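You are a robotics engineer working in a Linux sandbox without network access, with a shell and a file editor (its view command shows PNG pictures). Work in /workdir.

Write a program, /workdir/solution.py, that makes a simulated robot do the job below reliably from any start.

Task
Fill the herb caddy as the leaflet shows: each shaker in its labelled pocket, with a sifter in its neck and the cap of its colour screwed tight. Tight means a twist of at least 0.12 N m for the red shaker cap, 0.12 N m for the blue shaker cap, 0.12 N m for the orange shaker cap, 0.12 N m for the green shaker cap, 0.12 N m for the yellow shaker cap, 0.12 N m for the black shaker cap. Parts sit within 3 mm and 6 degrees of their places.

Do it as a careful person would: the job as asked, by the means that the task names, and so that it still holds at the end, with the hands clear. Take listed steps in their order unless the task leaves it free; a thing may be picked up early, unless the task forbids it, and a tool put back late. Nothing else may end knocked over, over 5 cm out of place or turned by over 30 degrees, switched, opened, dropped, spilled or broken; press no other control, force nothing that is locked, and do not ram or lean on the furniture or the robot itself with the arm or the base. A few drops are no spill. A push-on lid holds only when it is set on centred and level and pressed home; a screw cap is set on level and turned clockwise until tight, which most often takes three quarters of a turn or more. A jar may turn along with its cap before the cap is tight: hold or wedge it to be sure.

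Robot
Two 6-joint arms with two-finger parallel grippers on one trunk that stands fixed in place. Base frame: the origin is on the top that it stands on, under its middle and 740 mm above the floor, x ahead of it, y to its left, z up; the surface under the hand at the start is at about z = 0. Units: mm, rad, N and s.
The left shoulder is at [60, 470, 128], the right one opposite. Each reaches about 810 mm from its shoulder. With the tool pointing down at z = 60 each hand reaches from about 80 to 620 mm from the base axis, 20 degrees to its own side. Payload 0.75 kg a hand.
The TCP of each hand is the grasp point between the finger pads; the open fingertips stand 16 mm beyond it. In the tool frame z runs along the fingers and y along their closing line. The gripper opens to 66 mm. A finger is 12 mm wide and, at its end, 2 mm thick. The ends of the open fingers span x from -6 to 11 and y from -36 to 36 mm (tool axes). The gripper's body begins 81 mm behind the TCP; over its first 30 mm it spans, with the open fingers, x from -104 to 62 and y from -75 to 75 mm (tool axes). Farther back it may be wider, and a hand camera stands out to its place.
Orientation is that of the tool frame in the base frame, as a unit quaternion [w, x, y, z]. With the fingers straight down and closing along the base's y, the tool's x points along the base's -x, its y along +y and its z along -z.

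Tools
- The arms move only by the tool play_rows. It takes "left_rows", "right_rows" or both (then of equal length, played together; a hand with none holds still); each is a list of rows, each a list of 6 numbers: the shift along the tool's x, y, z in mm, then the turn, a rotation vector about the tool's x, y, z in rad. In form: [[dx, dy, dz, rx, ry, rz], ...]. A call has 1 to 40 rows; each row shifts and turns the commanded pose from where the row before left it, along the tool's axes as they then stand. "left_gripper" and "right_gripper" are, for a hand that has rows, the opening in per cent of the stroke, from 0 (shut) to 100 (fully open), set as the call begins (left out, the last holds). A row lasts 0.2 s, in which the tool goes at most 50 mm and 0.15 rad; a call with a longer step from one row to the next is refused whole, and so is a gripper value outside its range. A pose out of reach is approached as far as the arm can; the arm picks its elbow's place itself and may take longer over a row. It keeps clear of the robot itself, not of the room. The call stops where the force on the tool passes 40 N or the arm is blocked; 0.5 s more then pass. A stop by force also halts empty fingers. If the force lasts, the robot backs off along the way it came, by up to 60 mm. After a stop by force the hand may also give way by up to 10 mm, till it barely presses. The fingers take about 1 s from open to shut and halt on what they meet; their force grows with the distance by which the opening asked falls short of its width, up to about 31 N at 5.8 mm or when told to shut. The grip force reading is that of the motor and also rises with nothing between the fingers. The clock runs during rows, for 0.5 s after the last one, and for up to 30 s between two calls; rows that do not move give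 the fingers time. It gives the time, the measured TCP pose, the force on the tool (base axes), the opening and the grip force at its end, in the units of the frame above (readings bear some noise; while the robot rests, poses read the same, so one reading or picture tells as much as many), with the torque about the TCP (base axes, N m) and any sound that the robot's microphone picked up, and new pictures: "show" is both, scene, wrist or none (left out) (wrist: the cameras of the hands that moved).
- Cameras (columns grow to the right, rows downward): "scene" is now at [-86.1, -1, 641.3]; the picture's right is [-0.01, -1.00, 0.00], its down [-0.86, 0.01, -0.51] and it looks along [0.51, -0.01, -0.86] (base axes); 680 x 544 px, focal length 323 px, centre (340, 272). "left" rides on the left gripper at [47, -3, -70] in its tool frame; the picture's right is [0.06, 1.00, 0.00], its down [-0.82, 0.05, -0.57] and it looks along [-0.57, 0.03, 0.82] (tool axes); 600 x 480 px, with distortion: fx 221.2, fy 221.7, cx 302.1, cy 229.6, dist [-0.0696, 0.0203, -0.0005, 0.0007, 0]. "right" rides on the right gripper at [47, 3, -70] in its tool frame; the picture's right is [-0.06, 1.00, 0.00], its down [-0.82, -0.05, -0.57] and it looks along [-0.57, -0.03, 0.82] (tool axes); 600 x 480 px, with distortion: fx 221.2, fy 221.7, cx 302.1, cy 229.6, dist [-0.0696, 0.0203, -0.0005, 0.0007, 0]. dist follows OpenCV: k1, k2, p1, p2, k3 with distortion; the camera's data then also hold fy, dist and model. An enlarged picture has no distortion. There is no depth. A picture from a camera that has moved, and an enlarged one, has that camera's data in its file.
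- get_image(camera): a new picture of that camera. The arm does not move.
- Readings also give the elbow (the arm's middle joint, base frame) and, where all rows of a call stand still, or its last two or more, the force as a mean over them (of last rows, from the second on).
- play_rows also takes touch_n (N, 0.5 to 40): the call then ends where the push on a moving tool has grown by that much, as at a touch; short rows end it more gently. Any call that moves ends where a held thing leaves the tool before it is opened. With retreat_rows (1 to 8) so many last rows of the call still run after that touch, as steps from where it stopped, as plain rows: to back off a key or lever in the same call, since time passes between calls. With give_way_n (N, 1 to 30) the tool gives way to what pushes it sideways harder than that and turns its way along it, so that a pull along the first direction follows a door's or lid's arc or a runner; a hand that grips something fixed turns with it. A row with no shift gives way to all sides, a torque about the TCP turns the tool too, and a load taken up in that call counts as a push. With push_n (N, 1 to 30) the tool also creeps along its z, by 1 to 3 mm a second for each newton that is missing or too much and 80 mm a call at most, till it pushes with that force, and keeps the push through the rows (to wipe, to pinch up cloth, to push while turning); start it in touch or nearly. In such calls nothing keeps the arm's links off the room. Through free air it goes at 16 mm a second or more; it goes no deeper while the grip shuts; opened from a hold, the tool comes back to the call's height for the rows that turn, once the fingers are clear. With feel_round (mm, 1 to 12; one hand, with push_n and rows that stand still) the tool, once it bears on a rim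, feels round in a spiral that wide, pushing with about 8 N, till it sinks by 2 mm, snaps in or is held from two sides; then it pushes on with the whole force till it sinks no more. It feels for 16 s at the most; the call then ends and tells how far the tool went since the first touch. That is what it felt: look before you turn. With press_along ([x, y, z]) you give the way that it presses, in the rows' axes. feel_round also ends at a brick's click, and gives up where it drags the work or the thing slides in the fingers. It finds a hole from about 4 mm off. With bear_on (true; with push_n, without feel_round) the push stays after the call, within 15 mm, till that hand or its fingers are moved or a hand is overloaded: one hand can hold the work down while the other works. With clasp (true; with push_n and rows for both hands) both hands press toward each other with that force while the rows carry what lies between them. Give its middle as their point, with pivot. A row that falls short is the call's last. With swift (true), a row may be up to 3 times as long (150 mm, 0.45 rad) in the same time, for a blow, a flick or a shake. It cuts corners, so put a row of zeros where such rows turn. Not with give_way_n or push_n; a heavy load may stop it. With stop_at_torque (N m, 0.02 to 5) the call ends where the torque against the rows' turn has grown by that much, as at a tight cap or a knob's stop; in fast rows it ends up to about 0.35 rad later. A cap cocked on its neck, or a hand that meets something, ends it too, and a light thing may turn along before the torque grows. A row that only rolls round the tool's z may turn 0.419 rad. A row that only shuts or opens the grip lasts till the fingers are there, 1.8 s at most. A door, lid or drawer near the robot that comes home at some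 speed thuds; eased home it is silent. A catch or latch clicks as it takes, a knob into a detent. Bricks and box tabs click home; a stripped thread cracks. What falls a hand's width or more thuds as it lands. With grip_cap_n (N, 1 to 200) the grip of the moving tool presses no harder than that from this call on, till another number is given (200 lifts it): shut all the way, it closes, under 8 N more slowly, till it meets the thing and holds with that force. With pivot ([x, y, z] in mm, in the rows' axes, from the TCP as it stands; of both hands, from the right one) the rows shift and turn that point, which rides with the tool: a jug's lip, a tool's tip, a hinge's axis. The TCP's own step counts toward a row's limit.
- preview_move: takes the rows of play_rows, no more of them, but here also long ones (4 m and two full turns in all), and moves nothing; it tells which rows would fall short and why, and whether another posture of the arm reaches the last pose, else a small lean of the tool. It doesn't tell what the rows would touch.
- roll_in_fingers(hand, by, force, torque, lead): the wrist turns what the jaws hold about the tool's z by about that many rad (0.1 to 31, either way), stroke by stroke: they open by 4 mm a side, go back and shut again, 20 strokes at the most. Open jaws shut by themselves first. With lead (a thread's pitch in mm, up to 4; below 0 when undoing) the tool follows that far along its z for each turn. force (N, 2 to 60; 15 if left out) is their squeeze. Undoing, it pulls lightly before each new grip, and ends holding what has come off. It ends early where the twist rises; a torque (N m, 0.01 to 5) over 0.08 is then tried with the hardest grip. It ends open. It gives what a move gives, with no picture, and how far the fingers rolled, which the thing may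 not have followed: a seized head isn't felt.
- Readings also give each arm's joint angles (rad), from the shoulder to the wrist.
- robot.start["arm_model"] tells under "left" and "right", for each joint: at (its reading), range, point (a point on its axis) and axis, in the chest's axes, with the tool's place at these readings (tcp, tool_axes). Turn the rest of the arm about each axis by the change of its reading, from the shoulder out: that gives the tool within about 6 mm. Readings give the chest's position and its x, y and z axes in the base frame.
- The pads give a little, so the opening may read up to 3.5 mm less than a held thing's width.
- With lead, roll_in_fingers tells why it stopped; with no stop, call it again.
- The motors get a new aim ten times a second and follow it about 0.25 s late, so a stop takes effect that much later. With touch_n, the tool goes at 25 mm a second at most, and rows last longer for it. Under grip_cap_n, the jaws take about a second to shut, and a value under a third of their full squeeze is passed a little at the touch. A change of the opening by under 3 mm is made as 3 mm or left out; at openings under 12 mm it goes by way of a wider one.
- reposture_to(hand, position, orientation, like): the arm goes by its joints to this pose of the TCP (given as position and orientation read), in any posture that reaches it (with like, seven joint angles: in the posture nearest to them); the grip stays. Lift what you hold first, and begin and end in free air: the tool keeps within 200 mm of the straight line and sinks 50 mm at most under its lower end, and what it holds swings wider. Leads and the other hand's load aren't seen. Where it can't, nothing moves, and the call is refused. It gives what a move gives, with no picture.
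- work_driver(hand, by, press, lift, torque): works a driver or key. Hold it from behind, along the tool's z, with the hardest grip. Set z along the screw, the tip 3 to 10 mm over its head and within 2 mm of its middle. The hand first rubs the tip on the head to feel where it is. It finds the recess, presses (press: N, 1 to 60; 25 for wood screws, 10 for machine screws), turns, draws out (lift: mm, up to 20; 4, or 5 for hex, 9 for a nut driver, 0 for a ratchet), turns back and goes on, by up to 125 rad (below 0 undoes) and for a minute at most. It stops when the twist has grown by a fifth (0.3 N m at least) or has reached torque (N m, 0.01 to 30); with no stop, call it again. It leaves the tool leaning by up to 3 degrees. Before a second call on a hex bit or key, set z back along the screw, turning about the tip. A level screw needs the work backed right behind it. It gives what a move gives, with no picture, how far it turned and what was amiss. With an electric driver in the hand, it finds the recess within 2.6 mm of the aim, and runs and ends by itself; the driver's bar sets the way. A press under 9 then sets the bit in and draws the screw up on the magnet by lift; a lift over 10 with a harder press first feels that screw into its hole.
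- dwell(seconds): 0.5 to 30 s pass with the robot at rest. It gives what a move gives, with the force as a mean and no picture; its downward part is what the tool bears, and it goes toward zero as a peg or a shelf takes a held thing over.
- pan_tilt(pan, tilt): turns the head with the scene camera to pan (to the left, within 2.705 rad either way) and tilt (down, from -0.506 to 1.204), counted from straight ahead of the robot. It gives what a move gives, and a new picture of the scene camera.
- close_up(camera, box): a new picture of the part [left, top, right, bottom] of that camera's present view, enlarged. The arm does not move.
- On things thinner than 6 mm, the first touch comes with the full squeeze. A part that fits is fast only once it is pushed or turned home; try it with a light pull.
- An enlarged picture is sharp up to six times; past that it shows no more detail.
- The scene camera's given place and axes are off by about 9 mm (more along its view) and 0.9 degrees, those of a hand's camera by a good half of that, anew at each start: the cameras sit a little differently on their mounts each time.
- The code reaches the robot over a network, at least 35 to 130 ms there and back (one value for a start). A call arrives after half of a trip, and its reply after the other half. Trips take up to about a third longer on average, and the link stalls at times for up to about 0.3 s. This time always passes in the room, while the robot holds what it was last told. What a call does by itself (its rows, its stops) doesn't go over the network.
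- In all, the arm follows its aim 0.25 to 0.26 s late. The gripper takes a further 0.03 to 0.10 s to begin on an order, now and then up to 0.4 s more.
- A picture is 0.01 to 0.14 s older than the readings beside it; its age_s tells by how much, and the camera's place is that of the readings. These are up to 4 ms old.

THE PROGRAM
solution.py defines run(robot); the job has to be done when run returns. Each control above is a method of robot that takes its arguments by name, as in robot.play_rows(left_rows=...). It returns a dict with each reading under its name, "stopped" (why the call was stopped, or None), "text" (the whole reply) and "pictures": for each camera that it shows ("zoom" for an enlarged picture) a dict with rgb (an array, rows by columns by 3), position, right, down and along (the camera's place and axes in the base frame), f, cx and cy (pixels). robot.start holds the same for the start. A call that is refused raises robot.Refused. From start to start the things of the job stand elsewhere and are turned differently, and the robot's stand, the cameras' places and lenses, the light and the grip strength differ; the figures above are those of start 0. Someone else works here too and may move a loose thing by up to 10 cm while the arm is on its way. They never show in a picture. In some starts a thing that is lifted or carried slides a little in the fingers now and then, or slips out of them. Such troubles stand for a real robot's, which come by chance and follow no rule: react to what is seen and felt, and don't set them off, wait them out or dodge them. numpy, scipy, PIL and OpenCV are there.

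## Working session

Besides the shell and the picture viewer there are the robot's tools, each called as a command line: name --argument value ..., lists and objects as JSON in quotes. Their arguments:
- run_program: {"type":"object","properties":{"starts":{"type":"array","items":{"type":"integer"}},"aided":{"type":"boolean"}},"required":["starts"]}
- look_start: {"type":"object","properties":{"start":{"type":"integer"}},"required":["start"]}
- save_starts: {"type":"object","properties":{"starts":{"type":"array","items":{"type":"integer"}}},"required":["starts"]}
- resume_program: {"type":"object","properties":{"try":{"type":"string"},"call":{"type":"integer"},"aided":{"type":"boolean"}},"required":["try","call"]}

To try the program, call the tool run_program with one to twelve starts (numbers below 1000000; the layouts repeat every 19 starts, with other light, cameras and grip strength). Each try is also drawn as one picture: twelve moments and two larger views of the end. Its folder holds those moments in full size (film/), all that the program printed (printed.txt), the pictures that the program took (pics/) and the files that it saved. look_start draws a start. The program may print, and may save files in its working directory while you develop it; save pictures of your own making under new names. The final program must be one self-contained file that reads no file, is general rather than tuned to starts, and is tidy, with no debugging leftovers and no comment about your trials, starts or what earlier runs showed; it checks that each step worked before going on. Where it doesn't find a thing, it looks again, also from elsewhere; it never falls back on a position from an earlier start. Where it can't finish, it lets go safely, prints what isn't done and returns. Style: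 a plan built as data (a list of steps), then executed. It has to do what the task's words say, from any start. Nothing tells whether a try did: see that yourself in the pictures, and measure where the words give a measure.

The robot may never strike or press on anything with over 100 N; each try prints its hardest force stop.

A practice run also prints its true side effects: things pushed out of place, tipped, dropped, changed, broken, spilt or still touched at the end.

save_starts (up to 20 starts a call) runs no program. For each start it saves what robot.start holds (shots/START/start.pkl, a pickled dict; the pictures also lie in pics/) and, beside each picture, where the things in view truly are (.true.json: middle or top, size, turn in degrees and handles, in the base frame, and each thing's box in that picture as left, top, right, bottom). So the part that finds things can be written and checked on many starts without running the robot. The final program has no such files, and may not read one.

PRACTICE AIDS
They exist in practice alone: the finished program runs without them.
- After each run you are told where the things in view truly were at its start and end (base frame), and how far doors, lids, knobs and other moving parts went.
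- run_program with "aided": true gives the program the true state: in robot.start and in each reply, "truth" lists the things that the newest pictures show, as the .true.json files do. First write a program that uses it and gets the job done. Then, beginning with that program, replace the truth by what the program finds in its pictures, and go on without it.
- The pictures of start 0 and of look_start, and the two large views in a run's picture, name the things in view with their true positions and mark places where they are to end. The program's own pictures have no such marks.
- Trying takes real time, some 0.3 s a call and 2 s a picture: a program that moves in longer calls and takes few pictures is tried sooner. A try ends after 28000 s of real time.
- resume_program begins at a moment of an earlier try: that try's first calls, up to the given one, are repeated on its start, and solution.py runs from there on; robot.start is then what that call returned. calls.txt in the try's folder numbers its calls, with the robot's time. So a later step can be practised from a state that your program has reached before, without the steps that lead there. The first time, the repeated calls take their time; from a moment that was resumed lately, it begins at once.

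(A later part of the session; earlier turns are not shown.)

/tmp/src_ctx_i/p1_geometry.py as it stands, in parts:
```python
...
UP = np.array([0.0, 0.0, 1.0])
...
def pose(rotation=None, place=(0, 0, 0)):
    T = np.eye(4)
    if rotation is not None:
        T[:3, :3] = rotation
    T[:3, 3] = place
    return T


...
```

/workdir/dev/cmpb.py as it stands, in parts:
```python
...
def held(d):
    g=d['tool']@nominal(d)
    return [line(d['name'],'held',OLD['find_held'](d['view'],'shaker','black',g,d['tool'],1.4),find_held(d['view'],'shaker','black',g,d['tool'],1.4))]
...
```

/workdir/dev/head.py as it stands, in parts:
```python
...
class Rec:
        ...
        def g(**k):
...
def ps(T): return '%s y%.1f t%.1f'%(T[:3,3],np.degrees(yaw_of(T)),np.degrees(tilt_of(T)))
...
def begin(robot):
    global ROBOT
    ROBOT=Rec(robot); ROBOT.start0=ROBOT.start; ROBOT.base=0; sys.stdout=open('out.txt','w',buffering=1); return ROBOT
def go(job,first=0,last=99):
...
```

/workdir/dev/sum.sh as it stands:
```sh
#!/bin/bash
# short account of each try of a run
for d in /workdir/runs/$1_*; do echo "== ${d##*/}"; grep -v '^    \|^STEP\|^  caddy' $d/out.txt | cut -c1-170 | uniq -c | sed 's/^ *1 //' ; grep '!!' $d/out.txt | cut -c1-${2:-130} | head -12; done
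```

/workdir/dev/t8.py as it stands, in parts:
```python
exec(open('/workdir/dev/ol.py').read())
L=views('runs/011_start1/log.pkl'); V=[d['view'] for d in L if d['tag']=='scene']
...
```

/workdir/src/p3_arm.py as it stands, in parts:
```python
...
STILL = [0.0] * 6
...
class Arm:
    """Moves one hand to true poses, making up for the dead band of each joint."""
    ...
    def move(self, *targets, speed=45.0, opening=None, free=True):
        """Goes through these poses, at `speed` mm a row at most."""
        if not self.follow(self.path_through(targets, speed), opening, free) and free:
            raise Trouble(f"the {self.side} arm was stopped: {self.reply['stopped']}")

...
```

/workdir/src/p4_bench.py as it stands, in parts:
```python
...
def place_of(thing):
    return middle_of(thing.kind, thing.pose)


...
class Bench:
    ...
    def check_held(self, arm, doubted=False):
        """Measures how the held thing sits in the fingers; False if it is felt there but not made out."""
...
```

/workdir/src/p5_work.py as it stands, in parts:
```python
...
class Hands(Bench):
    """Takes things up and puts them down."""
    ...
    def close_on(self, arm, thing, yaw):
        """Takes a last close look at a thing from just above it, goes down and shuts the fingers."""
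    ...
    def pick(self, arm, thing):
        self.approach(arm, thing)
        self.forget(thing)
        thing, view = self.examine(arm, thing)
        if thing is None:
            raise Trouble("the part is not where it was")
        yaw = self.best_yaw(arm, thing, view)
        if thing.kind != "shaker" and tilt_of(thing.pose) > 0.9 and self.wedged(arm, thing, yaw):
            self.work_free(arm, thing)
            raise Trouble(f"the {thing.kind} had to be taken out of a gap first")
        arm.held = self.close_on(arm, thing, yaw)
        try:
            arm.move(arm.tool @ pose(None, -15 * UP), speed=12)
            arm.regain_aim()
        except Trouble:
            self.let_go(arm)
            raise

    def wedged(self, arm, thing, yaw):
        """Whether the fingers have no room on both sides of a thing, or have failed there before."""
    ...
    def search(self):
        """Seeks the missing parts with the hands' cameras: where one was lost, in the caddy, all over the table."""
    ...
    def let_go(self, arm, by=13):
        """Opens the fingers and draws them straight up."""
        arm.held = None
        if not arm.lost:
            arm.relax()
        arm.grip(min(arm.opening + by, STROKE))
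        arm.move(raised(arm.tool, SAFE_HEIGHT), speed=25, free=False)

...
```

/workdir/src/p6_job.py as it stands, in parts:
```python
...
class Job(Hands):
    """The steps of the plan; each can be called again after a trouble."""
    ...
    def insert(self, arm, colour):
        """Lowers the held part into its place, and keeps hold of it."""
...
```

```bash
cd /workdir && sed -n '/^STEP 4/,/^STEP 5/p' runs/061_start308/out.txt | cut -c1-200; awk '$1>=66 && $1<=82' runs/061_start308/moves.txt | cut -c1-250; for s in 304 147 310; do echo == $s; sed -n '/^STEP 4/,/^STEP 6/p' runs/061_start$s/out.txt | grep -v "dip\|gather\|fallen" | cut -c1-160; done
```

```text
STEP 4 stand the orange shaker in its pocket call 58 t 97.8 real 98
      see shaker orange w20 [ 1.8  1.   3.4  0.1 -0.   0.7] s0.71 n79 #63
    examine ('[ 395.1 -322.    43.3]', 'slant 0') #62-63
      see shaker orange w8 [ 0.7 -0.4 -0.1  0.1 -0.1 -0.7] s0.84 n92 #65
  FORCED slide
    pick ('right', 'shaker', 'orange', '[ 393.3 -322.9    2.9] y7.2 t0.1', 41.3) #58-71
    !! 74 stopped in row 8 (right hand): the force on the tool passed its limit at 40 N (the readings are from after the stop); the commanded pose is now the measured one []
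stand the orange shaker in its pocket: the shaker has slid down in the fingers
    gather ([], []) #85-85
    survey ([], []) #79-85
    check_caddy [0.4 0.7 0.1 0. ] #89-90
      see shaker orange w8 [-10.6  -0.3  -3.   -0.4   3.8  -2.3] s0.89 n82 #91
    check_held [13.8 -0.9 81.1] y92.3 t3.8 p-4 #90-91
    dip ('8.0', '[-0.2 -0.2 -6.6]', [-5.6, -7.7, -0.7]) #94-95
    dip ('3.5', '[ 0.3  0.3 -0.8]', [-0.6, 0.1, 0.7]) #95-96
    dip ('5.1', '[ 0.  -0.2 -2.7]', [-3.0, -2.2, 2.8]) #97-98
    lower (True, '[ 0.6 -0.2 -0.6 -0.1 -0.1]', 'r515') #91-98
      see shaker orange w10 [ 0.3  0.4  0.4 -0.1 -0.2 -0.4] s0.82 n89 #103
    confirm [-0.4  0.3  0.4] y-0.1 t0.2 #101-103
STEP 5 stand the red shaker in its pocket call 103 t 164.6 real 178
66 113.6 play right 6 {} [401.7, -327.1, 63.4] q7 -1.328 F [0.7, 1.4, 2.8] Mz 0.0 op 60.0 0.1  
67 115.2 play right 1 {'right_gripper': 0.0} [401.2, -327.3, 61.5] q7 -1.325 F [0.8, 1.3, 3.6] Mz -0.02 op 41.3 33.0  
68 116.4 play right 3 {} [401.1, -327.4, 74.8] q7 -1.325 F [-0.6, 0.0, -5.9] Mz -0.03 op 41.3 32.7  
69 117.3 play right 1 {'right_gripper': 69.6969696969697} [401.3, -326.5, 76.6] q7 -1.326 F [0.6, 0.2, -4.3] Mz 0.01 op 46.2 0.1  
70 118.8 play right 1 {'right_gripper': 0} [401.8, -326.3, 77.2] q7 -1.326 F [-0.8, -0.4, 0.0] Mz -0.05 op 41.3 32.8  
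71 119.6 repo right 0 {} [402.3, -326.8, 77.5] q7 -1.325 F [1.6, -0.1, 0.7] Mz -0.03 op 41.3 32.1  
72 122.4 play right 11 {} [327.6, -318.7, 101.5] q7 -0.822 F [6.4, 3.7, -1.7] Mz 0.01 op 41.3 32.4  
73 125.2 play right 11 {} [318.7, -201.3, 97.1] q7 -0.096 F [-4.2, -5.3, -1.6] Mz 0.02 op 41.1 32.9  
74 127.2 play right 9 {} [315.7, -131.6, 105.7] q7 0.325 F [4.1, 5.8, 0.6] Mz -0.01 op 35.0 32.7 stopped in row 8 (right hand): the force on the tool passed its limit at 40 N (the readings are from after the stop); the commanded pose is now the measu
75 128.0 repo right 0 {} [315.6, -131.8, 105.5] q7 0.325 F [-2.0, -1.7, -2.7] Mz -0.01 op 35.0 32.6  
76 129.9 play right 7 {} [315.3, -131.8, 190.0] q7 0.325 F [0.8, 0.5, -5.8] Mz 0.01 op 35.0 32.7  
77 130.9 play left 2 {} [302.0, 391.4, 221.2] q7 -0.005 F [-3.9, 1.3, -1.5] Mz 0.0 op 66.0 0.0  
78 131.6 play left 1 {'left_gripper': 100.0} [302.1, 391.3, 221.3] q7 -0.005 F [-3.1, 1.9, -1.4] Mz -0.05 op 66.0 0.0  
79 132.6 play left 2 {} [303.2, 391.0, 221.4] q7 -0.005 F [-0.1, 0.2, 2.4] Mz -0.04 op 66.0 0.2  
80 133.4 repo right 0 {} [315.4, -131.5, 191.1] q7 0.325 F [0.5, -0.2, -0.5] Mz -0.01 op 35.0 32.7  
81 136.1 play right 11 {} [309.1, -408.7, 221.0] q7 -0.059 F [5.3, 2.2, 0.8] Mz -0.02 op 35.0 32.5  
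== 304
STEP 4 stand the orange shaker in its pocket call 58 t 98.0 real 104
      see shaker orange w20 [-2.8  0.8  0.8  0.1  0.1  0.1] s0.78 n87 #63
    examine ('[ 389.  -328.3   39.2]', 'slant 0') #62-63
      see shaker orange w8 [-0.2 -0.1  0.6  0.1 -0.   0.1] s0.85 n95 #65
  FORCED slide
    pick ('right', 'shaker', 'orange', '[ 391.9 -329.1    1.4] y8.0 t0.0', 41.3) #58-71
      see shaker orange w8 [  0.1  -1.3 -14.7  -0.2  -0.2   0. ] s0.85 n85 #76
    check_held [ 4.1 -0.1 72.4] y90.0 t0.2 p-0 #75-76
    touch_down ('[134.2 -94.2  37.1]', 'slant 0', 'pitch -0', '[-0.8  0.8  0.8  0.2  0.1 -0. ]') #76-78
    set_down [134.2 -94.    0. ] y-0.0 t0.0 #71-81
      see shaker orange w20 [ 0.5 -0.8 -0.6 -0.1 -0.1 -0. ] s0.83 n95 #86
    examine ('[134.6 -94.7  36.4]', 'slant 0') #85-86
      see shaker orange w8 [ 0.1  0.3  1.  -0.1 -0.1  0. ] s0.89 n101 #88
    pick ('left', 'shaker', 'orange', '[134.2 -94.    0. ] y-0.0 t0.0', 41.3) #81-92
    check_caddy [-0.1  0.2  0.3 -0. ] #95-96
      see shaker orange w8 [ 0.2  0.2  1.8 -0.   0.  -0.9] s0.76 n59 #97
    check_held [ 3.1  0.1 55.3] y-89.1 t0.2 p0 #96-97
    lower (True, '[-0.5 -0.6 -0.9  0.2  0. ]', 'r478') #97-101
      see shaker orange w10 [ 0.2 -0.6 -1.4 -0.  -0.   0.6] s0.92 n106 #106
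    confirm [ 0.  -0.6 -1.4] y90.5 t0.1 #104-106
STEP 5 stand the red shaker in its pocket call 106 t 171.2 real 173
      see shaker red w20 [-1.5 -0.3  1.   0.1 -0.  -0.2] s0.83 n92 #111
    examine ('[ 388.9 -184.5   40.3]', 'slant 0') #110-111
      see shaker red w8 [-0.2  0.1  0.1  0.1 -0.1  0.6] s0.92 n103 #113
    pick ('right', 'shaker', 'red', '[ 390.5 -184.2    2.3] y85.0 t0.0', 41.3) #106-118
      see shaker red w8 [ 0.4  0.1 -0.2 -0.  -0.6 -0.1] s0.85 n70 #122
    check_held [ 3.7 -0.4 59.1] y0.1 t0.7 p-0 #121-122
    touch_down ('[134.7 -95.2  37.1]', 'slant 0', 'pitch -0', '[-0.4 -0.2  0.3  0.  -0.1 -0.2]') #122-124
    set_down [134.8 -95.2   0. ] y89.8 t0.0 #118-127
      see shaker red w20 [ 0.1 -0.7 -0.  -0.1 -0.1  0. ] s0.85 n98 #132
    examine ('[134.8 -95.8  37. ]', 'slant 0') #131-132
      see shaker red w8 [ 0.5  0.2  0.6 -0.  -0.1 -0.1] s0.82 n93 #134
    pick ('left', 'shaker', 'red', '[134.8 -95.2   0. ] y89.8 t0.0', 41.3) #127-138
  FORCED slide
stand the red shaker in its pocket: the shaker has slid down in the fingers
    survey ([('cap', 'black')], []) #150-156
    check_caddy [ 0.   0.4 -0.1 -0.1] #159-160
      see shaker red w8 [-0.1 -0.3 -2.2 -0.2 -0.1 -0.2] s0.89 n76 #161
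    check_held [ 1.5 -0.2 79.4] y-179.8 t0.4 p0 #160-161
    lower (True, '[-0.9 -0.5 -0.5  0.3 -0. ]', 'r458') #161-166
      see shaker red w10 [-0.9  0.5 -0.8  0.  -0.1  0.3] s0.90 n103 #171
    confirm [-0.7  0.8 -0.8] y-179.7 t0.1 #169-171
STEP 6 stand the green shaker in its pocket call 171 t 286.6 real 330
== 147
STEP 4 stand the orange shaker in its pocket call 63 t 133.0 real 153
      see shaker orange w20 [-1.1  1.   3.7 -0.  -0.2  0.2] s0.81 n91 #66
    examine ('[ 395.5 -333.7   42.4]', 'slant 0') #65-66
      see shaker orange w8 [ 0.3 -0.3 -0.1 -0.  -0.1 -0.1] s0.83 n91 #68
  FORCED slide
    pick ('right', 'shaker', 'orange', '[ 396.6 -334.8    1.7] y7.9 t0.2', 41.3) #63-74
    check_caddy [-0.   0.2  0.2 -0. ] #78-79
      see shaker orange w8 [ -2.6  -1.5 -15.9  -1.8   2.8   0. ] s0.93 n94 #80
    check_held [ 5.7 -0.3 73.4] y90.0 t3.2 p-3 #79-80
    lower (True, '[0.3 0.4 0.5 0.3 0. ]', 'r544') #80-89
      see shaker orange w10 [ 0.2  0.7  0.3  0.1 -0.1 -0.1] s0.92 n103 #94
    confirm [-0.6  0.4  0.3] y-0.1 t0.1 #92-94
STEP 5 stand the red shaker in its pocket call 94 t 176.9 real 201
      see shaker red w20 [ 0.5  2.5  1.8 -0.  -0.1  0.1] s0.87 n97 #97
    examine ('[ 396.4 -187.4   41.8]', 'slant 0') #96-97
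      see shaker red w8 [ 0.1 -0.2 -0.2  0.  -0.  -0.4] s0.90 n100 #99
    pick ('right', 'shaker', 'red', '[ 395.9 -189.8    3. ] y84.8 t0.0', 41.3) #94-104
      see shaker red w8 [ 0.3 -0.7 -0.8 -0.2 -0.4 -0.2] s0.87 n67 #108
    check_held [ 3.4 -0.3 59.2] y0.2 t0.5 p-0 #107-108
    touch_down ('[155.4 -69.3  37.1]', 'slant 0', 'pitch -0', '[ 0.4  0.8  0.1 -0.2  0.  -0.3]') #108-110
    set_down [155.4 -69.4   0. ] y89.7 t0.0 #104-113
      see shaker red w20 [-0.  -0.9  1.5 -0.2  0.  -0.2] s0.85 n84 #118
    examine ('[155.3 -70.2  38.5]', 'slant 0') #117-118
      see shaker red w8 [-0.1 -0.1  0.  -0.2  0.  -0.1] s0.87 n95 #120
    pick ('left', 'shaker', 'red', '[155.4 -69.4   0. ] y89.7 t0.0', 41.3) #113-124
  FORCED slide
stand the red shaker in its pocket: the shaker has slid down in the fingers
    survey ([('shaker', 'black')], []) #136-142
    check_caddy [-0.4 -0.1  0.  -0. ] #146-147
      see shaker red w8 [-0.3 -0.2 -0.8  0.  -0.1  0.2] s0.82 n68 #148
    check_held [ 3.2 -0.1 78.4] y179.8 t0.4 p0 #147-148
    lower (True, '[ 0.5 -0.1  0.3  0.1 -0.3]', 'r503') #148-152
      see shaker red w10 [ 0.5 -0.  -0.8 -0.1  0.1  0.3] s0.81 n79 #157
    confirm [ 0.2  0.4 -0.8] y-89.6 t0.1 #155-157
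STEP 6 stand the green shaker in its pocket call 157 t 291.2 real 388
== 310
STEP 4 stand the orange shaker in its pocket call 58 t 99.2 real 95
    best_slide (array([-21., -36.,   0.]), np.float64(596.1239969209716), np.float64(554.7802687130666)) #58-58
    check_caddy [ 0.1 -0.1  0.1 -0. ] #62-63
    check_caddy [-0.1 -0.  -0.   0. ] #64-65
    check_caddy [ 2.  -0.3  0.   0.9] #71-72
      see shaker orange w20 [ 1.  -0.2  1.7 -0.  -0.1  0.5] s0.72 n78 #75
    examine ('[ 454.5 -380.9   42.7]', 'slant 0') #74-75
      see shaker orange w8 [-0.  -0.2  0.8  0.1 -0.1 -0. ] s0.81 n89 #77
  FORCED slide
    pick ('right', 'shaker', 'orange', '[ 453.5 -380.7    4. ] y100.2 t0.2', 41.6) #72-84
    !! 88 stopped in row 6 (right hand): the held thing left the tool; the commanded pose is now the measured one []
stand the orange shaker in its pocket: the part has slipped from the fingers
    survey ([('shaker', 'orange')], []) #94-100
      see shaker orange w20 [ 1.1  1.4  0.5 -0.  -0.  -0.7] s0.52 n46 #103
    examine ('[ 257.5 -173.9   41.6]', 'slant 36') #102-103
    search [] #100-103
    best_slide (array([-6., -3.,  0.]), np.float64(559.8030466507785), np.float64(553.768086296837)) #103-103
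    check_caddy [ 0.1 -0.2  0.3 -0. ] #105-106
    check_caddy [-0.1 -0.1 -0.2  0. ] #107-108
    check_caddy [ 0.   0.1  0.1 -0.2] #115-116
      see shaker orange w20 [-0.9 -1.6  2.  -0.  -0.   0. ] s0.55 n41 #119
    examine ('[ 256.8 -176.6   42. ]', 'slant 33') #118-119
      see shaker orange w8 [ 0.2  0.1  0.3  0.1 -0.2 -0.1] s0.80 n91 #121
    pick ('right', 'shaker', 'orange', '[ 257.  -195.8   11.8] y88.9 t36.3', 41.4) #116-125
    turning_place (array([  75., -225.,    0.]), -0.060364965705939966) #125-125
      see shaker orange w8 [ 1.7 -0.2 -3.8 -0.5 -3.4 -0.1] s0.76 n59 #129
    check_held [26.4 -0.1 49.7] y0.1 t29.1 p-29 #128-129
    touch_down ('[  74.5 -224.1   37.1]', 'slant 0', 'pitch -29', '[-0.6  0.9 -0.3  0.1 -0.3 -0.2]') #130-132
    set_down [  74.7 -224.1    0. ] y-3.9 t0.0 #125-135
      see shaker orange w20 [ 0.5 -0.1  0.3 -0.1 -0.  -0.5] s0.80 n87 #138
    examine ('[  75.2 -224.1   37.3]', 'slant 0') #137-138
      see shaker orange w8 [-0.2 -0.2  0.6 -0.1 -0.   0.3] s0.92 n102 #140
    pick ('right', 'shaker', 'orange', '[  74.7 -224.1    0. ] y-3.9 t0.0', 41.4) #135-144
    check_caddy [ 0.3 -0.2 -0.  -0. ] #146-147
      see shaker orange w8 [-0.5 -0.3 -0.1 -0.3  0.2 -0.3] s0.83 n67 #148
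    check_held [ 2.5  0.3 57.2] y90.3 t0.3 p0 #147-148
    lower (True, '[ 0.9  0.4 -0.3  0.1 -0.1]', 'r408') #148-155
      see shaker orange w10 [ 0.9  0.8  0.3 -0.  -0.   0.1] s0.89 n98 #160
    confirm [-0.9 -0.8  0.3] y-89.9 t0.0 #158-160
STEP 5 stand the red shaker in its pocket call 160 t 294.0 real 313
      see shaker red w20 [-0.7  0.3  3.4  0.  -0.  -0.5] s0.90 n99 #163
    examine ('[ 448.2 -237.1   42.3]', 'slant 0') #162-163
      see shaker red w8 [-0.3 -0.1  0.1  0.   0.   0.6] s0.92 n102 #165
    pick ('right', 'shaker', 'red', '[ 448.9 -237.4    2. ] y87.5 t0.2', 41.4) #160-169
  FORCED slide
    check_caddy [-0.4 -0.1 -0.1  0. ] #175-176
      see shaker red w8 [  0.2   0.4 -13.6   0.6  -0.1  -0. ] s0.80 n78 #177
    check_held [ 3.8  0.5 72.4] y0.0 t0.7 p0 #176-177
    lower (False, '[ 0.8  0.  23.5 -0.3  0.2]', 'r444') #177-182
    check_caddy [-0.  -0.1  0.2 -0.1] #185-186
      see shaker red w8 [ 0.1  0.9 -3.7  0.9  0.2 -0.4] s0.72 n70 #187
    check_held [ 3.8  1.5 76.1] y0.4 t1.5 p-0 #186-187
    lower (True, '[ 0.  -2.4  0.9 -0.3  0.3]', 'r444') #187-195
      see shaker red w10 [-0.4  0.7  0.7  0.  -0.   0.4] s0.83 n91 #200
    confirm [ 0.4 -0.6  0.7] y-179.9 t0.1 #198-200
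STEP 6 stand the green shaker in its pocket call 200 t 343.4 real 372
```

```bash
cd /workdir && cat > /tmp/ed.py <<'E'
import sys; sys.path.insert(0,'/workdir/dev'); from sub import *
sub('src/p5_work.py',
'''        arm.held = self.close_on(arm, thing, yaw)
        try:
            arm.move(arm.tool @ pose(None, -15 * UP), speed=12)
            arm.regain_aim()
        except Trouble:
            self.let_go(arm)
            raise

''','''        if not self.lift(arm, self.close_on(arm, thing, yaw)):
            self.let_go(arm)
            self.lift(arm, self.close_on(arm, thing, yaw))

    def lift(self, arm, gripped):
        """Lifts a gripped thing a little and looks at it; False if it has slid and stayed behind."""
        arm.held = gripped
        try:
            arm.move(arm.tool @ pose(None, -15 * UP), speed=12)
            arm.regain_aim()
        except Trouble:
            self.let_go(arm)
            raise
        self.check_held(arm)
        slide = place_of(arm.held)[2] - place_of(gripped)[2]
        if slide < 4:
            arm.held = gripped
        return slide < 9

''')
E
python3 /tmp/ed.py; sed -n '/^STEP 8/,/^STEP 9/p' runs/061_start306/out.txt | grep -v "dip" | cut -c1-200 | head -20
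cat > dev/y3.py <<'E'
def run(robot):
    robot=begin(robot); job=Job(robot); done=set()
    def fumble(arm,w):
        s=arm.side
        ROBOT.play_rows(**{s+'_rows':[STILL],s+'_gripper':100*w/66})
        ROBOT.play_rows(**{s+'_rows':[STILL],s+'_gripper':0})
        print('  FORCED slide')
    ra=Arm.regain_aim
    def regain_aim(arm):
        if arm.held and arm.held[:2] in (('shaker','orange'),('shaker','green'),('shaker','black'),('cap','red')) and arm.held[:2] not in done:
            done.add(arm.held[:2]); fumble(arm,46 if arm.held.kind=='shaker' else 48)
        ra(arm)
    Arm.regain_aim=regain_aim
    li=Hands.lift
    def lift(self,arm,g):
        r=li(self,arm,g); print('    lift',g.kind,g.colour,r,ps(arm.held.pose)); return r
    Hands.lift=lift
    go(job)
E
dev/build.sh dev/y3.py
```

```text
STEP 8 stand the black shaker in its pocket call 293 t 523.7 real 628
      see shaker black w20 NONE #298
        fallen []
    examine None #297-298
stand the black shaker in its pocket: the part is not where it was
    gather ([('cap', 'black')], [('cap', 'black', '[ 273.5 -369.8   16.4]', 0), ('cap', 'black', '[ 273.3 -370.4   14.8]', 0), ('cap', 'black', '[ 262.8 -359.6   34.2]', 43)]) #310-310
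    survey ([('cap', 'black')], []) #304-310
      see cap black w20 [ 0.1 -0.4  1.1 -0.2  0.  15.7] s0.96 n88 #313
    examine ('[ 273.6 -370.1   17.5]', 'slant 0') #312-313
    search [] #310-313
      see shaker black w20 [-0.5  0.8  2.6  0.1  0.  -0. ] s0.79 n89 #316
    examine ('[ 376.5 -390.6   42.1]', 'slant 0') #315-316
      see shaker black w8 [ 0.5  0.2 -0.1  0.1  0.   0. ] s0.76 n84 #318
    pick ('right', 'shaker', 'black', '[ 377.  -391.4    2.5] y1.8 t0.2', 41.4) #313-322
    check_caddy [ 0.1 -0.2  0.4  0.1] #326-327
      see shaker black w8 [-0.4  0.9  0.9  0.4 -0.1 -0. ] s0.74 n54 #328
    check_held [ 2.3  0.3 57.8] y0.0 t0.3 p0 #327-328
    lower (True, '[ 1.3  0.2  0.1  0.1 -0.2]', 'r529') #328-335
      see shaker black w10 [ 1.1  0.2  0.4  0.  -0.  -0.1] s0.84 n93 #340
    confirm [ 0.1 -1.1  0.4] y-0.3 t0.1 #338-340
2357 solution.py
```

run_program --starts '[310,308,304,147,152,301]' --aided true

```text
start 310: the program ran to its end; ended at 1537 s after 1032 calls; force stops 0; side effects: none; picture: runs/062_start310/film.png
truly, at the start (base frame, mm): bamboo herb caddy middle [352.0, -29.0, 17.0], turned 178.0 degrees; garlic shaker middle [431.0, 326.0, 41.0], turned -92.0 degrees; white sifter middle [285.0, 317.0, 11.0], turned -87.0 degrees; oregano shaker middle [435.0, 254.0, 41.0], turned -83.0 degrees; white sifter middle [289.0, 245.0, 11.0], turned -87.0 degrees; salt shaker middle [439.0, 182.0, 41.0], turned -79.0 degrees; white sifter middle [294.0, 173.0, 11.0], turned -87.0 degrees; chilli shaker middle [449.0, -226.0, 41.0], turned -93.0 degrees; white sifter middle [303.0, -231.0, 11.0], turned -88.0 degrees; pepper shaker middle [452.0, -298.0, 41.0], turned -84.0 degrees; white sifter middle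 [306.0, -303.0, 11.0], turned -88.0 degrees; seasoning shaker middle [454.0, -370.0, 41.0], turned -80.0 degrees; white sifter middle [288.0, -362.0, 11.0], turned 40.0 degrees; red shaker cap middle [358.0, 321.0, 15.0], turned -87.0 degrees; blue shaker cap middle [362.0, 250.0, 15.0], turned -87.0 degrees; orange shaker cap middle [366.0, 178.0, 15.0], turned -87.0 degrees
truly, at the end (base frame, mm): bamboo herb caddy middle [332.0, -64.0, 17.0], turned 179.0 degrees; garlic shaker middle [409.0, -33.0, 49.0], turned 178.0 degrees; white sifter middle [410.0, -33.0, 87.0], turned -152.0 degrees; oregano shaker middle [407.0, -116.0, 49.0], turned 178.0 degrees; white sifter middle [333.0, -32.0, 87.0], turned -151.0 degrees; salt shaker middle [257.0, -30.0, 49.0], turned 173.0 degrees; chilli shaker middle [331.0, -114.0, 49.0], turned 177.0 degrees; pepper shaker middle [333.0, -32.0, 49.0], turned 178.0 degrees; seasoning shaker middle [255.0, -112.0, 49.0], turned -2.0 degrees; red shaker cap middle [331.0, -114.0, 86.0], turned -134.0 degrees; blue shaker cap middle [257.0, -30.0, 86.0], turned -173.0 degrees; orange shaker cap middle [255.0, -112.0, 86.0], turned -149.0 degrees; green shaker cap middle [407.0, -116.0, 86.0], turned -92.0 degrees; yellow shaker cap middle [409.0, -33.0, 86.0], turned -84.0 degrees; black shaker cap middle [333.0, -32.0, 86.0], turned -87.0 degrees; letter r block middle [344.0, 505.0, 13.0], turned -176.0 degrees

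start 308: the program ran to its end; ended at 1414 s after 988 calls; force stops 0; side effects: none; picture: runs/062_start308/film.png
truly, at the start (base frame, mm): bamboo herb caddy middle [327.0, 12.0, 17.0], turned -93.0 degrees; garlic shaker middle [380.0, 395.0, 41.0], turned -89.0 degrees; white sifter middle [234.0, 379.0, 11.0], turned -84.0 degrees; oregano shaker middle [388.0, 323.0, 41.0], turned -80.0 degrees; white sifter middle [242.0, 307.0, 11.0], turned -84.0 degrees; salt shaker middle [396.0, 252.0, 41.0], turned -76.0 degrees; white sifter middle [250.0, 235.0, 11.0], turned -84.0 degrees; chilli shaker middle [402.0, -183.0, 41.0], turned -95.0 degrees; white sifter middle [256.0, -183.0, 11.0], turned -90.0 degrees; pepper shaker middle [401.0, -255.0, 41.0], turned -86.0 degrees; white sifter middle [243.0, -354.0, 11.0], turned 24.0 degrees; seasoning shaker middle [401.0, -327.0, 41.0], turned -82.0 degrees; white sifter middle [89.0, -263.0, 7.0], turned 50.0 degrees; red shaker cap middle [307.0, 387.0, 15.0], turned -84.0 degrees; blue shaker cap middle [315.0, 315.0, 15.0], turned -84.0 degrees; orange shaker cap middle [323.0, 244.0, 15.0], turned -84.0 degrees
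truly, at the end (base frame, mm): bamboo herb caddy middle [327.0, 12.0, 17.0], turned -93.0 degrees; garlic shaker middle [299.0, 89.0, 49.0], turned -3.0 degrees; oregano shaker middle [380.0, 86.0, 49.0], turned 87.0 degrees; salt shaker middle [292.0, -63.0, 49.0], turned -4.0 degrees; chilli shaker middle [377.0, 9.0, 49.0], turned -92.0 degrees; pepper shaker middle [295.0, 13.0, 49.0], turned -3.0 degrees; seasoning shaker middle [374.0, -66.0, 49.0], turned -3.0 degrees; red shaker cap middle [377.0, 9.0, 86.0], turned -129.0 degrees; blue shaker cap middle [292.0, -63.0, 86.0], turned 112.0 degrees; orange shaker cap middle [374.0, -66.0, 86.0], turned 79.0 degrees; green shaker cap middle [380.0, 86.0, 86.0], turned 13.0 degrees; yellow shaker cap middle [299.0, 89.0, 86.0], turned 13.0 degrees; black shaker cap middle [295.0, 13.0, 86.0], turned -101.0 degrees; first steel tray middle [314.0, 315.0, 6.0], turned -84.0 degrees; letter r block middle [294.0, 555.0, 13.0], turned -176.0 degrees; second steel tray middle [327.0, -255.0, 6.0], turned -90.0 degrees

start 304: the program ran to its end; ended at 1331 s after 929 calls; force stops 0; side effects: none; picture: runs/062_start304/film.png
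truly, at the start (base frame, mm): bamboo herb caddy middle [306.0, 25.0, 17.0], turned 20.0 degrees; garlic shaker middle [407.0, 371.0, 41.0], turned -95.0 degrees; white sifter middle [261.0, 371.0, 11.0], turned -90.0 degrees; oregano shaker middle [407.0, 299.0, 41.0], turned -86.0 degrees; white sifter middle [261.0, 299.0, 11.0], turned -90.0 degrees; salt shaker middle [407.0, 227.0, 41.0], turned -82.0 degrees; white sifter middle [261.0, 227.0, 11.0], turned -90.0 degrees; chilli shaker middle [394.0, -178.0, 41.0], turned -95.0 degrees; white sifter middle [248.0, -178.0, 11.0], turned -90.0 degrees; pepper shaker middle [394.0, -250.0, 41.0], turned -86.0 degrees; white sifter middle [172.0, -294.0, 7.0], turned 154.0 degrees; seasoning shaker middle [394.0, -322.0, 41.0], turned -82.0 degrees; white sifter middle [248.0, -322.0, 11.0], turned -90.0 degrees; red shaker cap middle [334.0, 371.0, 15.0], turned -90.0 degrees; blue shaker cap middle [334.0, 299.0, 15.0], turned -90.0 degrees; orange shaker cap middle [334.0, 227.0, 15.0], turned -90.0 degrees
truly, at the end (base frame, mm): bamboo herb caddy middle [306.0, 25.0, 17.0], turned 19.0 degrees; garlic shaker middle [245.0, -31.0, 49.0], turned 110.0 degrees; oregano shaker middle [219.0, 47.0, 49.0], turned -162.0 degrees; salt shaker middle [389.0, 20.0, 49.0], turned -71.0 degrees; chilli shaker middle [290.0, 72.0, 49.0], turned 18.0 degrees; pepper shaker middle [317.0, -6.0, 49.0], turned -71.0 degrees; white sifter middle [318.0, -6.0, 87.0], turned 105.0 degrees; seasoning shaker middle [361.0, 97.0, 49.0], turned 18.0 degrees; red shaker cap middle [290.0, 72.0, 86.0], turned 177.0 degrees; blue shaker cap middle [389.0, 20.0, 86.0], turned -163.0 degrees; orange shaker cap middle [361.0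, 97.0, 86.0], turned -121.0 degrees; green shaker cap middle [219.0, 47.0, 86.0], turned -81.0 degrees; yellow shaker cap middle [245.0, -31.0, 86.0], turned -70.0 degrees; black shaker cap middle [317.0, -6.0, 86.0], turned -91.0 degrees; first steel tray middle [333.0, 299.0, 6.0], turned -90.0 degrees; letter r block middle [294.0, 555.0, 13.0], turned -176.0 degrees

start 147: the program ran to its end; ended at 1698 s after 1032 calls; force stops 0; side effects: none; picture: runs/062_start147/film.png
truly, at the start (base frame, mm): bamboo herb caddy middle [292.0, 27.0, 17.0], turned -66.0 degrees; garlic shaker middle [394.0, 392.0, 41.0], turned -95.0 degrees; white sifter middle [248.0, 392.0, 11.0], turned -90.0 degrees; oregano shaker middle [394.0, 320.0, 41.0], turned -86.0 degrees; white sifter middle [248.0, 320.0, 11.0], turned -90.0 degrees; salt shaker middle [394.0, 248.0, 41.0], turned -82.0 degrees; white sifter middle [248.0, 248.0, 11.0], turned -90.0 degrees; chilli shaker middle [394.0, -178.0, 41.0], turned -95.0 degrees; white sifter middle [248.0, -178.0, 11.0], turned -90.0 degrees; pepper shaker middle [394.0, -250.0, 41.0], turned -86.0 degrees; white sifter middle [170.0, -339.0, 7.0], turned 5.0 degrees; seasoning shaker middle [394.0, -322.0, 41.0], turned -82.0 degrees; white sifter middle [256.0, -342.0, 11.0], turned 165.0 degrees; red shaker cap middle [321.0, 392.0, 15.0], turned -90.0 degrees; blue shaker cap middle [321.0, 320.0, 15.0], turned -90.0 degrees; orange shaker cap middle [321.0, 248.0, 15.0], turned -90.0 degrees
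truly, at the end (base frame, mm): bamboo herb caddy middle [292.0, 27.0, 17.0], turned -66.0 degrees; garlic shaker middle [233.0, 83.0, 49.0], turned -156.0 degrees; oregano shaker middle [307.0, 117.0, 49.0], turned -68.0 degrees; salt shaker middle [295.0, -56.0, 49.0], turned 24.0 degrees; chilli shaker middle [338.0, 48.0, 49.0], turned -66.0 degrees; pepper shaker middle [264.0, 14.0, 49.0], turned -67.0 degrees; seasoning shaker middle [370.0, -22.0, 49.0], turned -156.0 degrees; red shaker cap middle [338.0, 48.0, 86.0], turned -93.0 degrees; blue shaker cap middle [295.0, -56.0, 86.0], turned -176.0 degrees; orange shaker cap middle [370.0, -22.0, 86.0], turned 173.0 degrees; green shaker cap middle [307.0, 117.0, 86.0], turned -90.0 degrees; yellow shaker cap middle [233.0, 83.0, 86.0], turned 1.0 degrees; black shaker cap middle [264.0, 14.0, 86.0], turned -28.0 degrees; first steel tray middle [320.0, 320.0, 6.0], turned -90.0 degrees; letter r block middle [294.0, 555.0, 13.0], turned -176.0 degrees; second steel tray middle [320.0, -250.0, 6.0], turned -90.0 degrees

start 152: the program ran to its end; ended at 1468 s after 941 calls; force stops 0; side effects: none; picture: runs/062_start152/film.png
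truly, at the start (base frame, mm): bamboo herb caddy middle [306.0, 25.0, 17.0], turned 20.0 degrees; garlic shaker middle [407.0, 371.0, 41.0], turned -95.0 degrees; white sifter middle [261.0, 371.0, 11.0], turned -90.0 degrees; oregano shaker middle [407.0, 299.0, 41.0], turned -86.0 degrees; white sifter middle [261.0, 299.0, 11.0], turned -90.0 degrees; salt shaker middle [407.0, 227.0, 41.0], turned -82.0 degrees; white sifter middle [261.0, 227.0, 11.0], turned -90.0 degrees; chilli shaker middle [394.0, -178.0, 41.0], turned -95.0 degrees; white sifter middle [248.0, -178.0, 11.0], turned -90.0 degrees; pepper shaker middle [394.0, -250.0, 41.0], turned -86.0 degrees; white sifter middle [172.0, -294.0, 7.0], turned 154.0 degrees; seasoning shaker middle [394.0, -322.0, 41.0], turned -82.0 degrees; white sifter middle [248.0, -322.0, 11.0], turned -90.0 degrees; red shaker cap middle [334.0, 371.0, 15.0], turned -90.0 degrees; blue shaker cap middle [334.0, 299.0, 15.0], turned -90.0 degrees; orange shaker cap middle [334.0, 227.0, 15.0], turned -90.0 degrees
truly, at the end (base frame, mm): bamboo herb caddy middle [306.0, 25.0, 17.0], turned 19.0 degrees; garlic shaker middle [245.0, -31.0, 49.0], turned -161.0 degrees; oregano shaker middle [218.0, 47.0, 49.0], turned -161.0 degrees; salt shaker middle [389.0, 19.0, 49.0], turned -71.0 degrees; chilli shaker middle [290.0, 72.0, 49.0], turned 19.0 degrees; pepper shaker middle [316.0, -6.0, 49.0], turned -69.0 degrees; white sifter middle [317.0, -6.0, 87.0], turned 106.0 degrees; seasoning shaker middle [361.0, 98.0, 49.0], turned 20.0 degrees; red shaker cap middle [290.0, 72.0, 86.0], turned -104.0 degrees; blue shaker cap middle [389.0, 19.0, 86.0], turned 180.0 degrees; orange shaker cap middle [361.0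, 98.0, 86.0], turned -134.0 degrees; green shaker cap middle [218.0, 47.0, 86.0], turned -77.0 degrees; yellow shaker cap middle [245.0, -31.0, 86.0], turned -78.0 degrees; black shaker cap middle [316.0, -6.0, 86.0], turned -87.0 degrees; first steel tray middle [333.0, 299.0, 6.0], turned -90.0 degrees; letter r block middle [294.0, 555.0, 13.0], turned -176.0 degrees

start 301: the program ran to its end; ended at 1597 s after 1060 calls; force stops 0; side effects: none; picture: runs/062_start301/film.png
truly, at the start (base frame, mm): bamboo herb caddy middle [385.0, 29.0, 17.0], turned -101.0 degrees; garlic shaker middle [452.0, 396.0, 41.0], turned -98.0 degrees; white sifter middle [306.0, 403.0, 11.0], turned -93.0 degrees; oregano shaker middle [448.0, 324.0, 41.0], turned -89.0 degrees; white sifter middle [302.0, 331.0, 11.0], turned -93.0 degrees; salt shaker middle [445.0, 252.0, 41.0], turned -85.0 degrees; white sifter middle [299.0, 260.0, 11.0], turned -93.0 degrees; chilli shaker middle [453.0, -169.0, 41.0], turned -95.0 degrees; white sifter middle [307.0, -169.0, 11.0], turned -90.0 degrees; pepper shaker middle [453.0, -241.0, 41.0], turned -86.0 degrees; white sifter middle [199.0, -240.0, 7.0], turned -3.0 degrees; seasoning shaker middle [453.0, -313.0, 41.0], turned -82.0 degrees; white sifter middle [93.0, -243.0, 7.0], turned 10.0 degrees; red shaker cap middle [379.0, 400.0, 15.0], turned -93.0 degrees; blue shaker cap middle [375.0, 328.0, 15.0], turned -93.0 degrees; orange shaker cap middle [372.0, 256.0, 15.0], turned -93.0 degrees
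truly, at the end (base frame, mm): bamboo herb caddy middle [359.0, 55.0, 17.0], turned -100.0 degrees; garlic shaker middle [341.0, 135.0, 49.0], turned 79.0 degrees; oregano shaker middle [422.0, 120.0, 49.0], turned 79.0 degrees; salt shaker middle [313.0, -14.0, 49.0], turned -100.0 degrees; chilli shaker middle [409.0, 45.0, 49.0], turned -100.0 degrees; pepper shaker middle [327.0, 61.0, 49.0], turned 169.0 degrees; seasoning shaker middle [395.0, -29.0, 49.0], turned 81.0 degrees; red shaker cap middle [409.0, 45.0, 86.0], turned -62.0 degrees; blue shaker cap middle [313.0, -14.0, 86.0], turned -148.0 degrees; orange shaker cap middle [395.0, -29.0, 86.0], turned -180.0 degrees; green shaker cap middle [422.0, 120.0, 86.0], turned -43.0 degrees; yellow shaker cap middle [341.0, 135.0, 86.0], turned -27.0 degrees; black shaker cap middle [327.0, 61.0, 86.0], turned -40.0 degrees; first steel tray middle [374.0, 328.0, 6.0], turned -93.0 degrees; letter r block middle [344.0, 555.0, 13.0], turned -176.0 degrees; letter p block middle [282.0, 583.0, 13.0], turned -98.0 degrees
```

```bash
cd /workdir && dev/sum.sh 062; grep -h -B2 "^    lift" runs/062*/out.txt | grep "see \|lift" | paste - - | cut -c1-170 | awk '{print}' | python3 -c "
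import sys,re,numpy as np
rows=[]
for l in sys.stdin:
    m=re.search(r'see (\w+) (\w+) w8 \[(.*?)\] s([\d.]+)',l)
    if not m: print(l.strip()); continue
    v=np.array(m[3].split(),float); rows.append((m[1],*v,float(m[4])))
    if np.linalg.norm(v[:3])>3 or float(m[4])<.6: print(l.strip())
for k in('shaker','sifter','cap'):
    a=np.array([r[1:] for r in rows if r[0]==k]); print(k,len(a),np.median(a,0),np.percentile(abs(a),90,0))
"
```

```text
== 062_start147
      2   FORCED slide
stand the green shaker in its pocket: the shaker has slid down in the fingers
  FORCED slide
stand the black shaker in its pocket: the part has slipped from the fingers
put a sifter in the orange shaker: the part has gone from under the hand
  FORCED slide
screw the red cap tight: the part has slipped from the fingers
DONE call 1032 t 1698.2 real 2323
== 062_start152
  FORCED slide
stand the orange shaker in its pocket: the shaker has slid down in the fingers
  FORCED slide
stand the green shaker in its pocket: the shaker has slid down in the fingers
      2   FORCED slide
screw the red cap tight: the part has slipped from the fingers
DONE call 941 t 1467.5 real 2019
== 062_start301
stand the orange shaker in its pocket: the part is not where it was
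      2   FORCED slide
stand the black shaker in its pocket: the part has gone from under the hand
      2   FORCED slide
screw the red cap tight: the part has slipped from the fingers
DONE call 1060 t 1597.3 real 2102
    !! 193 stopped in row 3 (left hand): it sank and bears again, or is held from two sides; the commanded pose is now the measure
== 062_start304
      2   FORCED slide
stand the green shaker in its pocket: the shaker has slid down in the fingers
      2   FORCED slide
screw the red cap tight: the part has slipped from the fingers
DONE call 929 t 1331.4 real 1877
    !! 609 stopped in row 1 (left hand): the held thing left the tool; the commanded pose is now the measured one []
== 062_start308
      3   FORCED slide
stand the black shaker in its pocket: the shaker has slid down in the fingers
  FORCED slide
DONE call 988 t 1413.6 real 1910
== 062_start310
  FORCED slide
stand the orange shaker in its pocket: the shaker has slid down in the fingers
      2   FORCED slide
stand the black shaker in its pocket: the shaker has slid down in the fingers
  FORCED slide
screw the red cap tight: the part has slipped from the fingers
DONE call 1032 t 1537.4 real 2043
see shaker orange w8 [  0.3  -0.2 -15.4  -0.1  -0.3  -0.2] s0.84 n83 #75	    lift shaker orange False [ 2.7 -0.3 73.4] y90.2 t0.3
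see shaker black w8 [  2.4  -0.2 -16.4  -0.2  -0.3   0.5] s0.86 n79 #291	    lift shaker black False [-0.5 -0.3 73.4] y-90.5 t0.2
see shaker orange w8 [  0.8  -0.7 -12.5  -0.3  -0.7  -0.1] s0.84 n82 #100	    lift shaker orange False [ 4.5 -0.8 70.7] y90.1 t0.7
see shaker green w8 [  0.5  -0.1 -17.4   0.2  -0.3   0.1] s0.93 n94 #212	    lift shaker green False [ 3.7  0.3 74.9] y179.9 t0.5
see shaker black w8 [ -5.3   0.3 -14.3   0.    0.8  -0.5] s0.85 n88 #294	    lift shaker black False [-2.7 -0.3 72.8] y-179.5 t0.8
see shaker orange w8 [ -0.2   0.3 -16.   -0.1   0.3   0.2] s0.87 n87 #75	    lift shaker orange False [ 3.2  0.2 73.2] y89.8 t0.3
see shaker blue w8 [ -0.1  -0.8 -13.3  -0.2   0.4  -0.4] s0.90 n91 #237	    lift shaker blue False [ 3.  -0.3 72.4] y-89.6 t0.5
see shaker black w8 [ -1.6  -0.1 -14.9  -0.1  -0.1   0. ] s0.80 n81 #292	    lift shaker black False [ 4.8 -0.1 72.9] y-90.0 t0.1
see shaker orange w8 [  0.4  -1.2 -16.2   0.2  -0.2   0.1] s0.76 n74 #73	    lift shaker orange False [ 2.   0.2 74.1] y-90.1 t0.2
see shaker green w8 [  0.5   0.3 -15.   -0.2  -0.7   2.7] s0.91 n90 #167	    lift shaker green False [ 3.5  0.7 73.2] y-92.7 t0.7
see cap red w8 [  3.5  -2.2 -15.5  -0.2   0.5  -0.8] s0.98 n87 #619	    lift cap red False [-4.2 -0.2 35.7] y-26.9 t0.5
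see shaker green w8 [  0.7  -0.2 -13.7   0.   -0.6   0.5] s0.91 n92 #173	    lift shaker green False [ 2.6  0.6 72.5] y-90.5 t0.6
shaker 60 [ 0.1   -0.1   -0.35   0.    -0.1    0.05   0.845] [ 0.91  1.   14.91  0.3   0.7   0.51  0.91]
sifter 40 [ 0.    0.    0.4   0.    0.   -0.1   0.99] [0.51 0.51 1.35 0.61 0.4  1.14 1.  ]
cap 51 [ 0.1  -0.1   0.4   0.   -0.2   0.    0.96] [0.7 0.7 1.5 0.6 0.5 4.5 1. ]
```

```bash
cd /workdir && ls && cat dev/build.sh && wc -l src/*.py && ls runs | tail -15
```

```text
__pycache__
all_true.txt
dev
pics
runs
shots
solution.py
src
start0
#!/bin/bash
cd /workdir
python3 - "$@" <<'P'
import sys,glob
parts=[open(f).read().strip('\n') for f in sorted(glob.glob('src/p*.py'))]
if len(sys.argv)>1: parts+=[open('dev/head.py').read()]+[open(f).read() for f in sys.argv[1:]]
open('solution.py','w').write('\n\n\n'.join(parts)+'\n')
P
python3 -m py_compile solution.py && wc -l solution.py
   148 src/p1_geometry.py
   649 src/p2_vision.py
   376 src/p3_arm.py
   355 src/p4_bench.py
   346 src/p5_work.py
   338 src/p6_job.py
  2212 total
058_start310
059_start310
060_start310
061_start147
061_start304
061_start306
061_start308
061_start310
061_start311
062_start147
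062_start152
062_start301
062_start304
062_start308
062_start310
```

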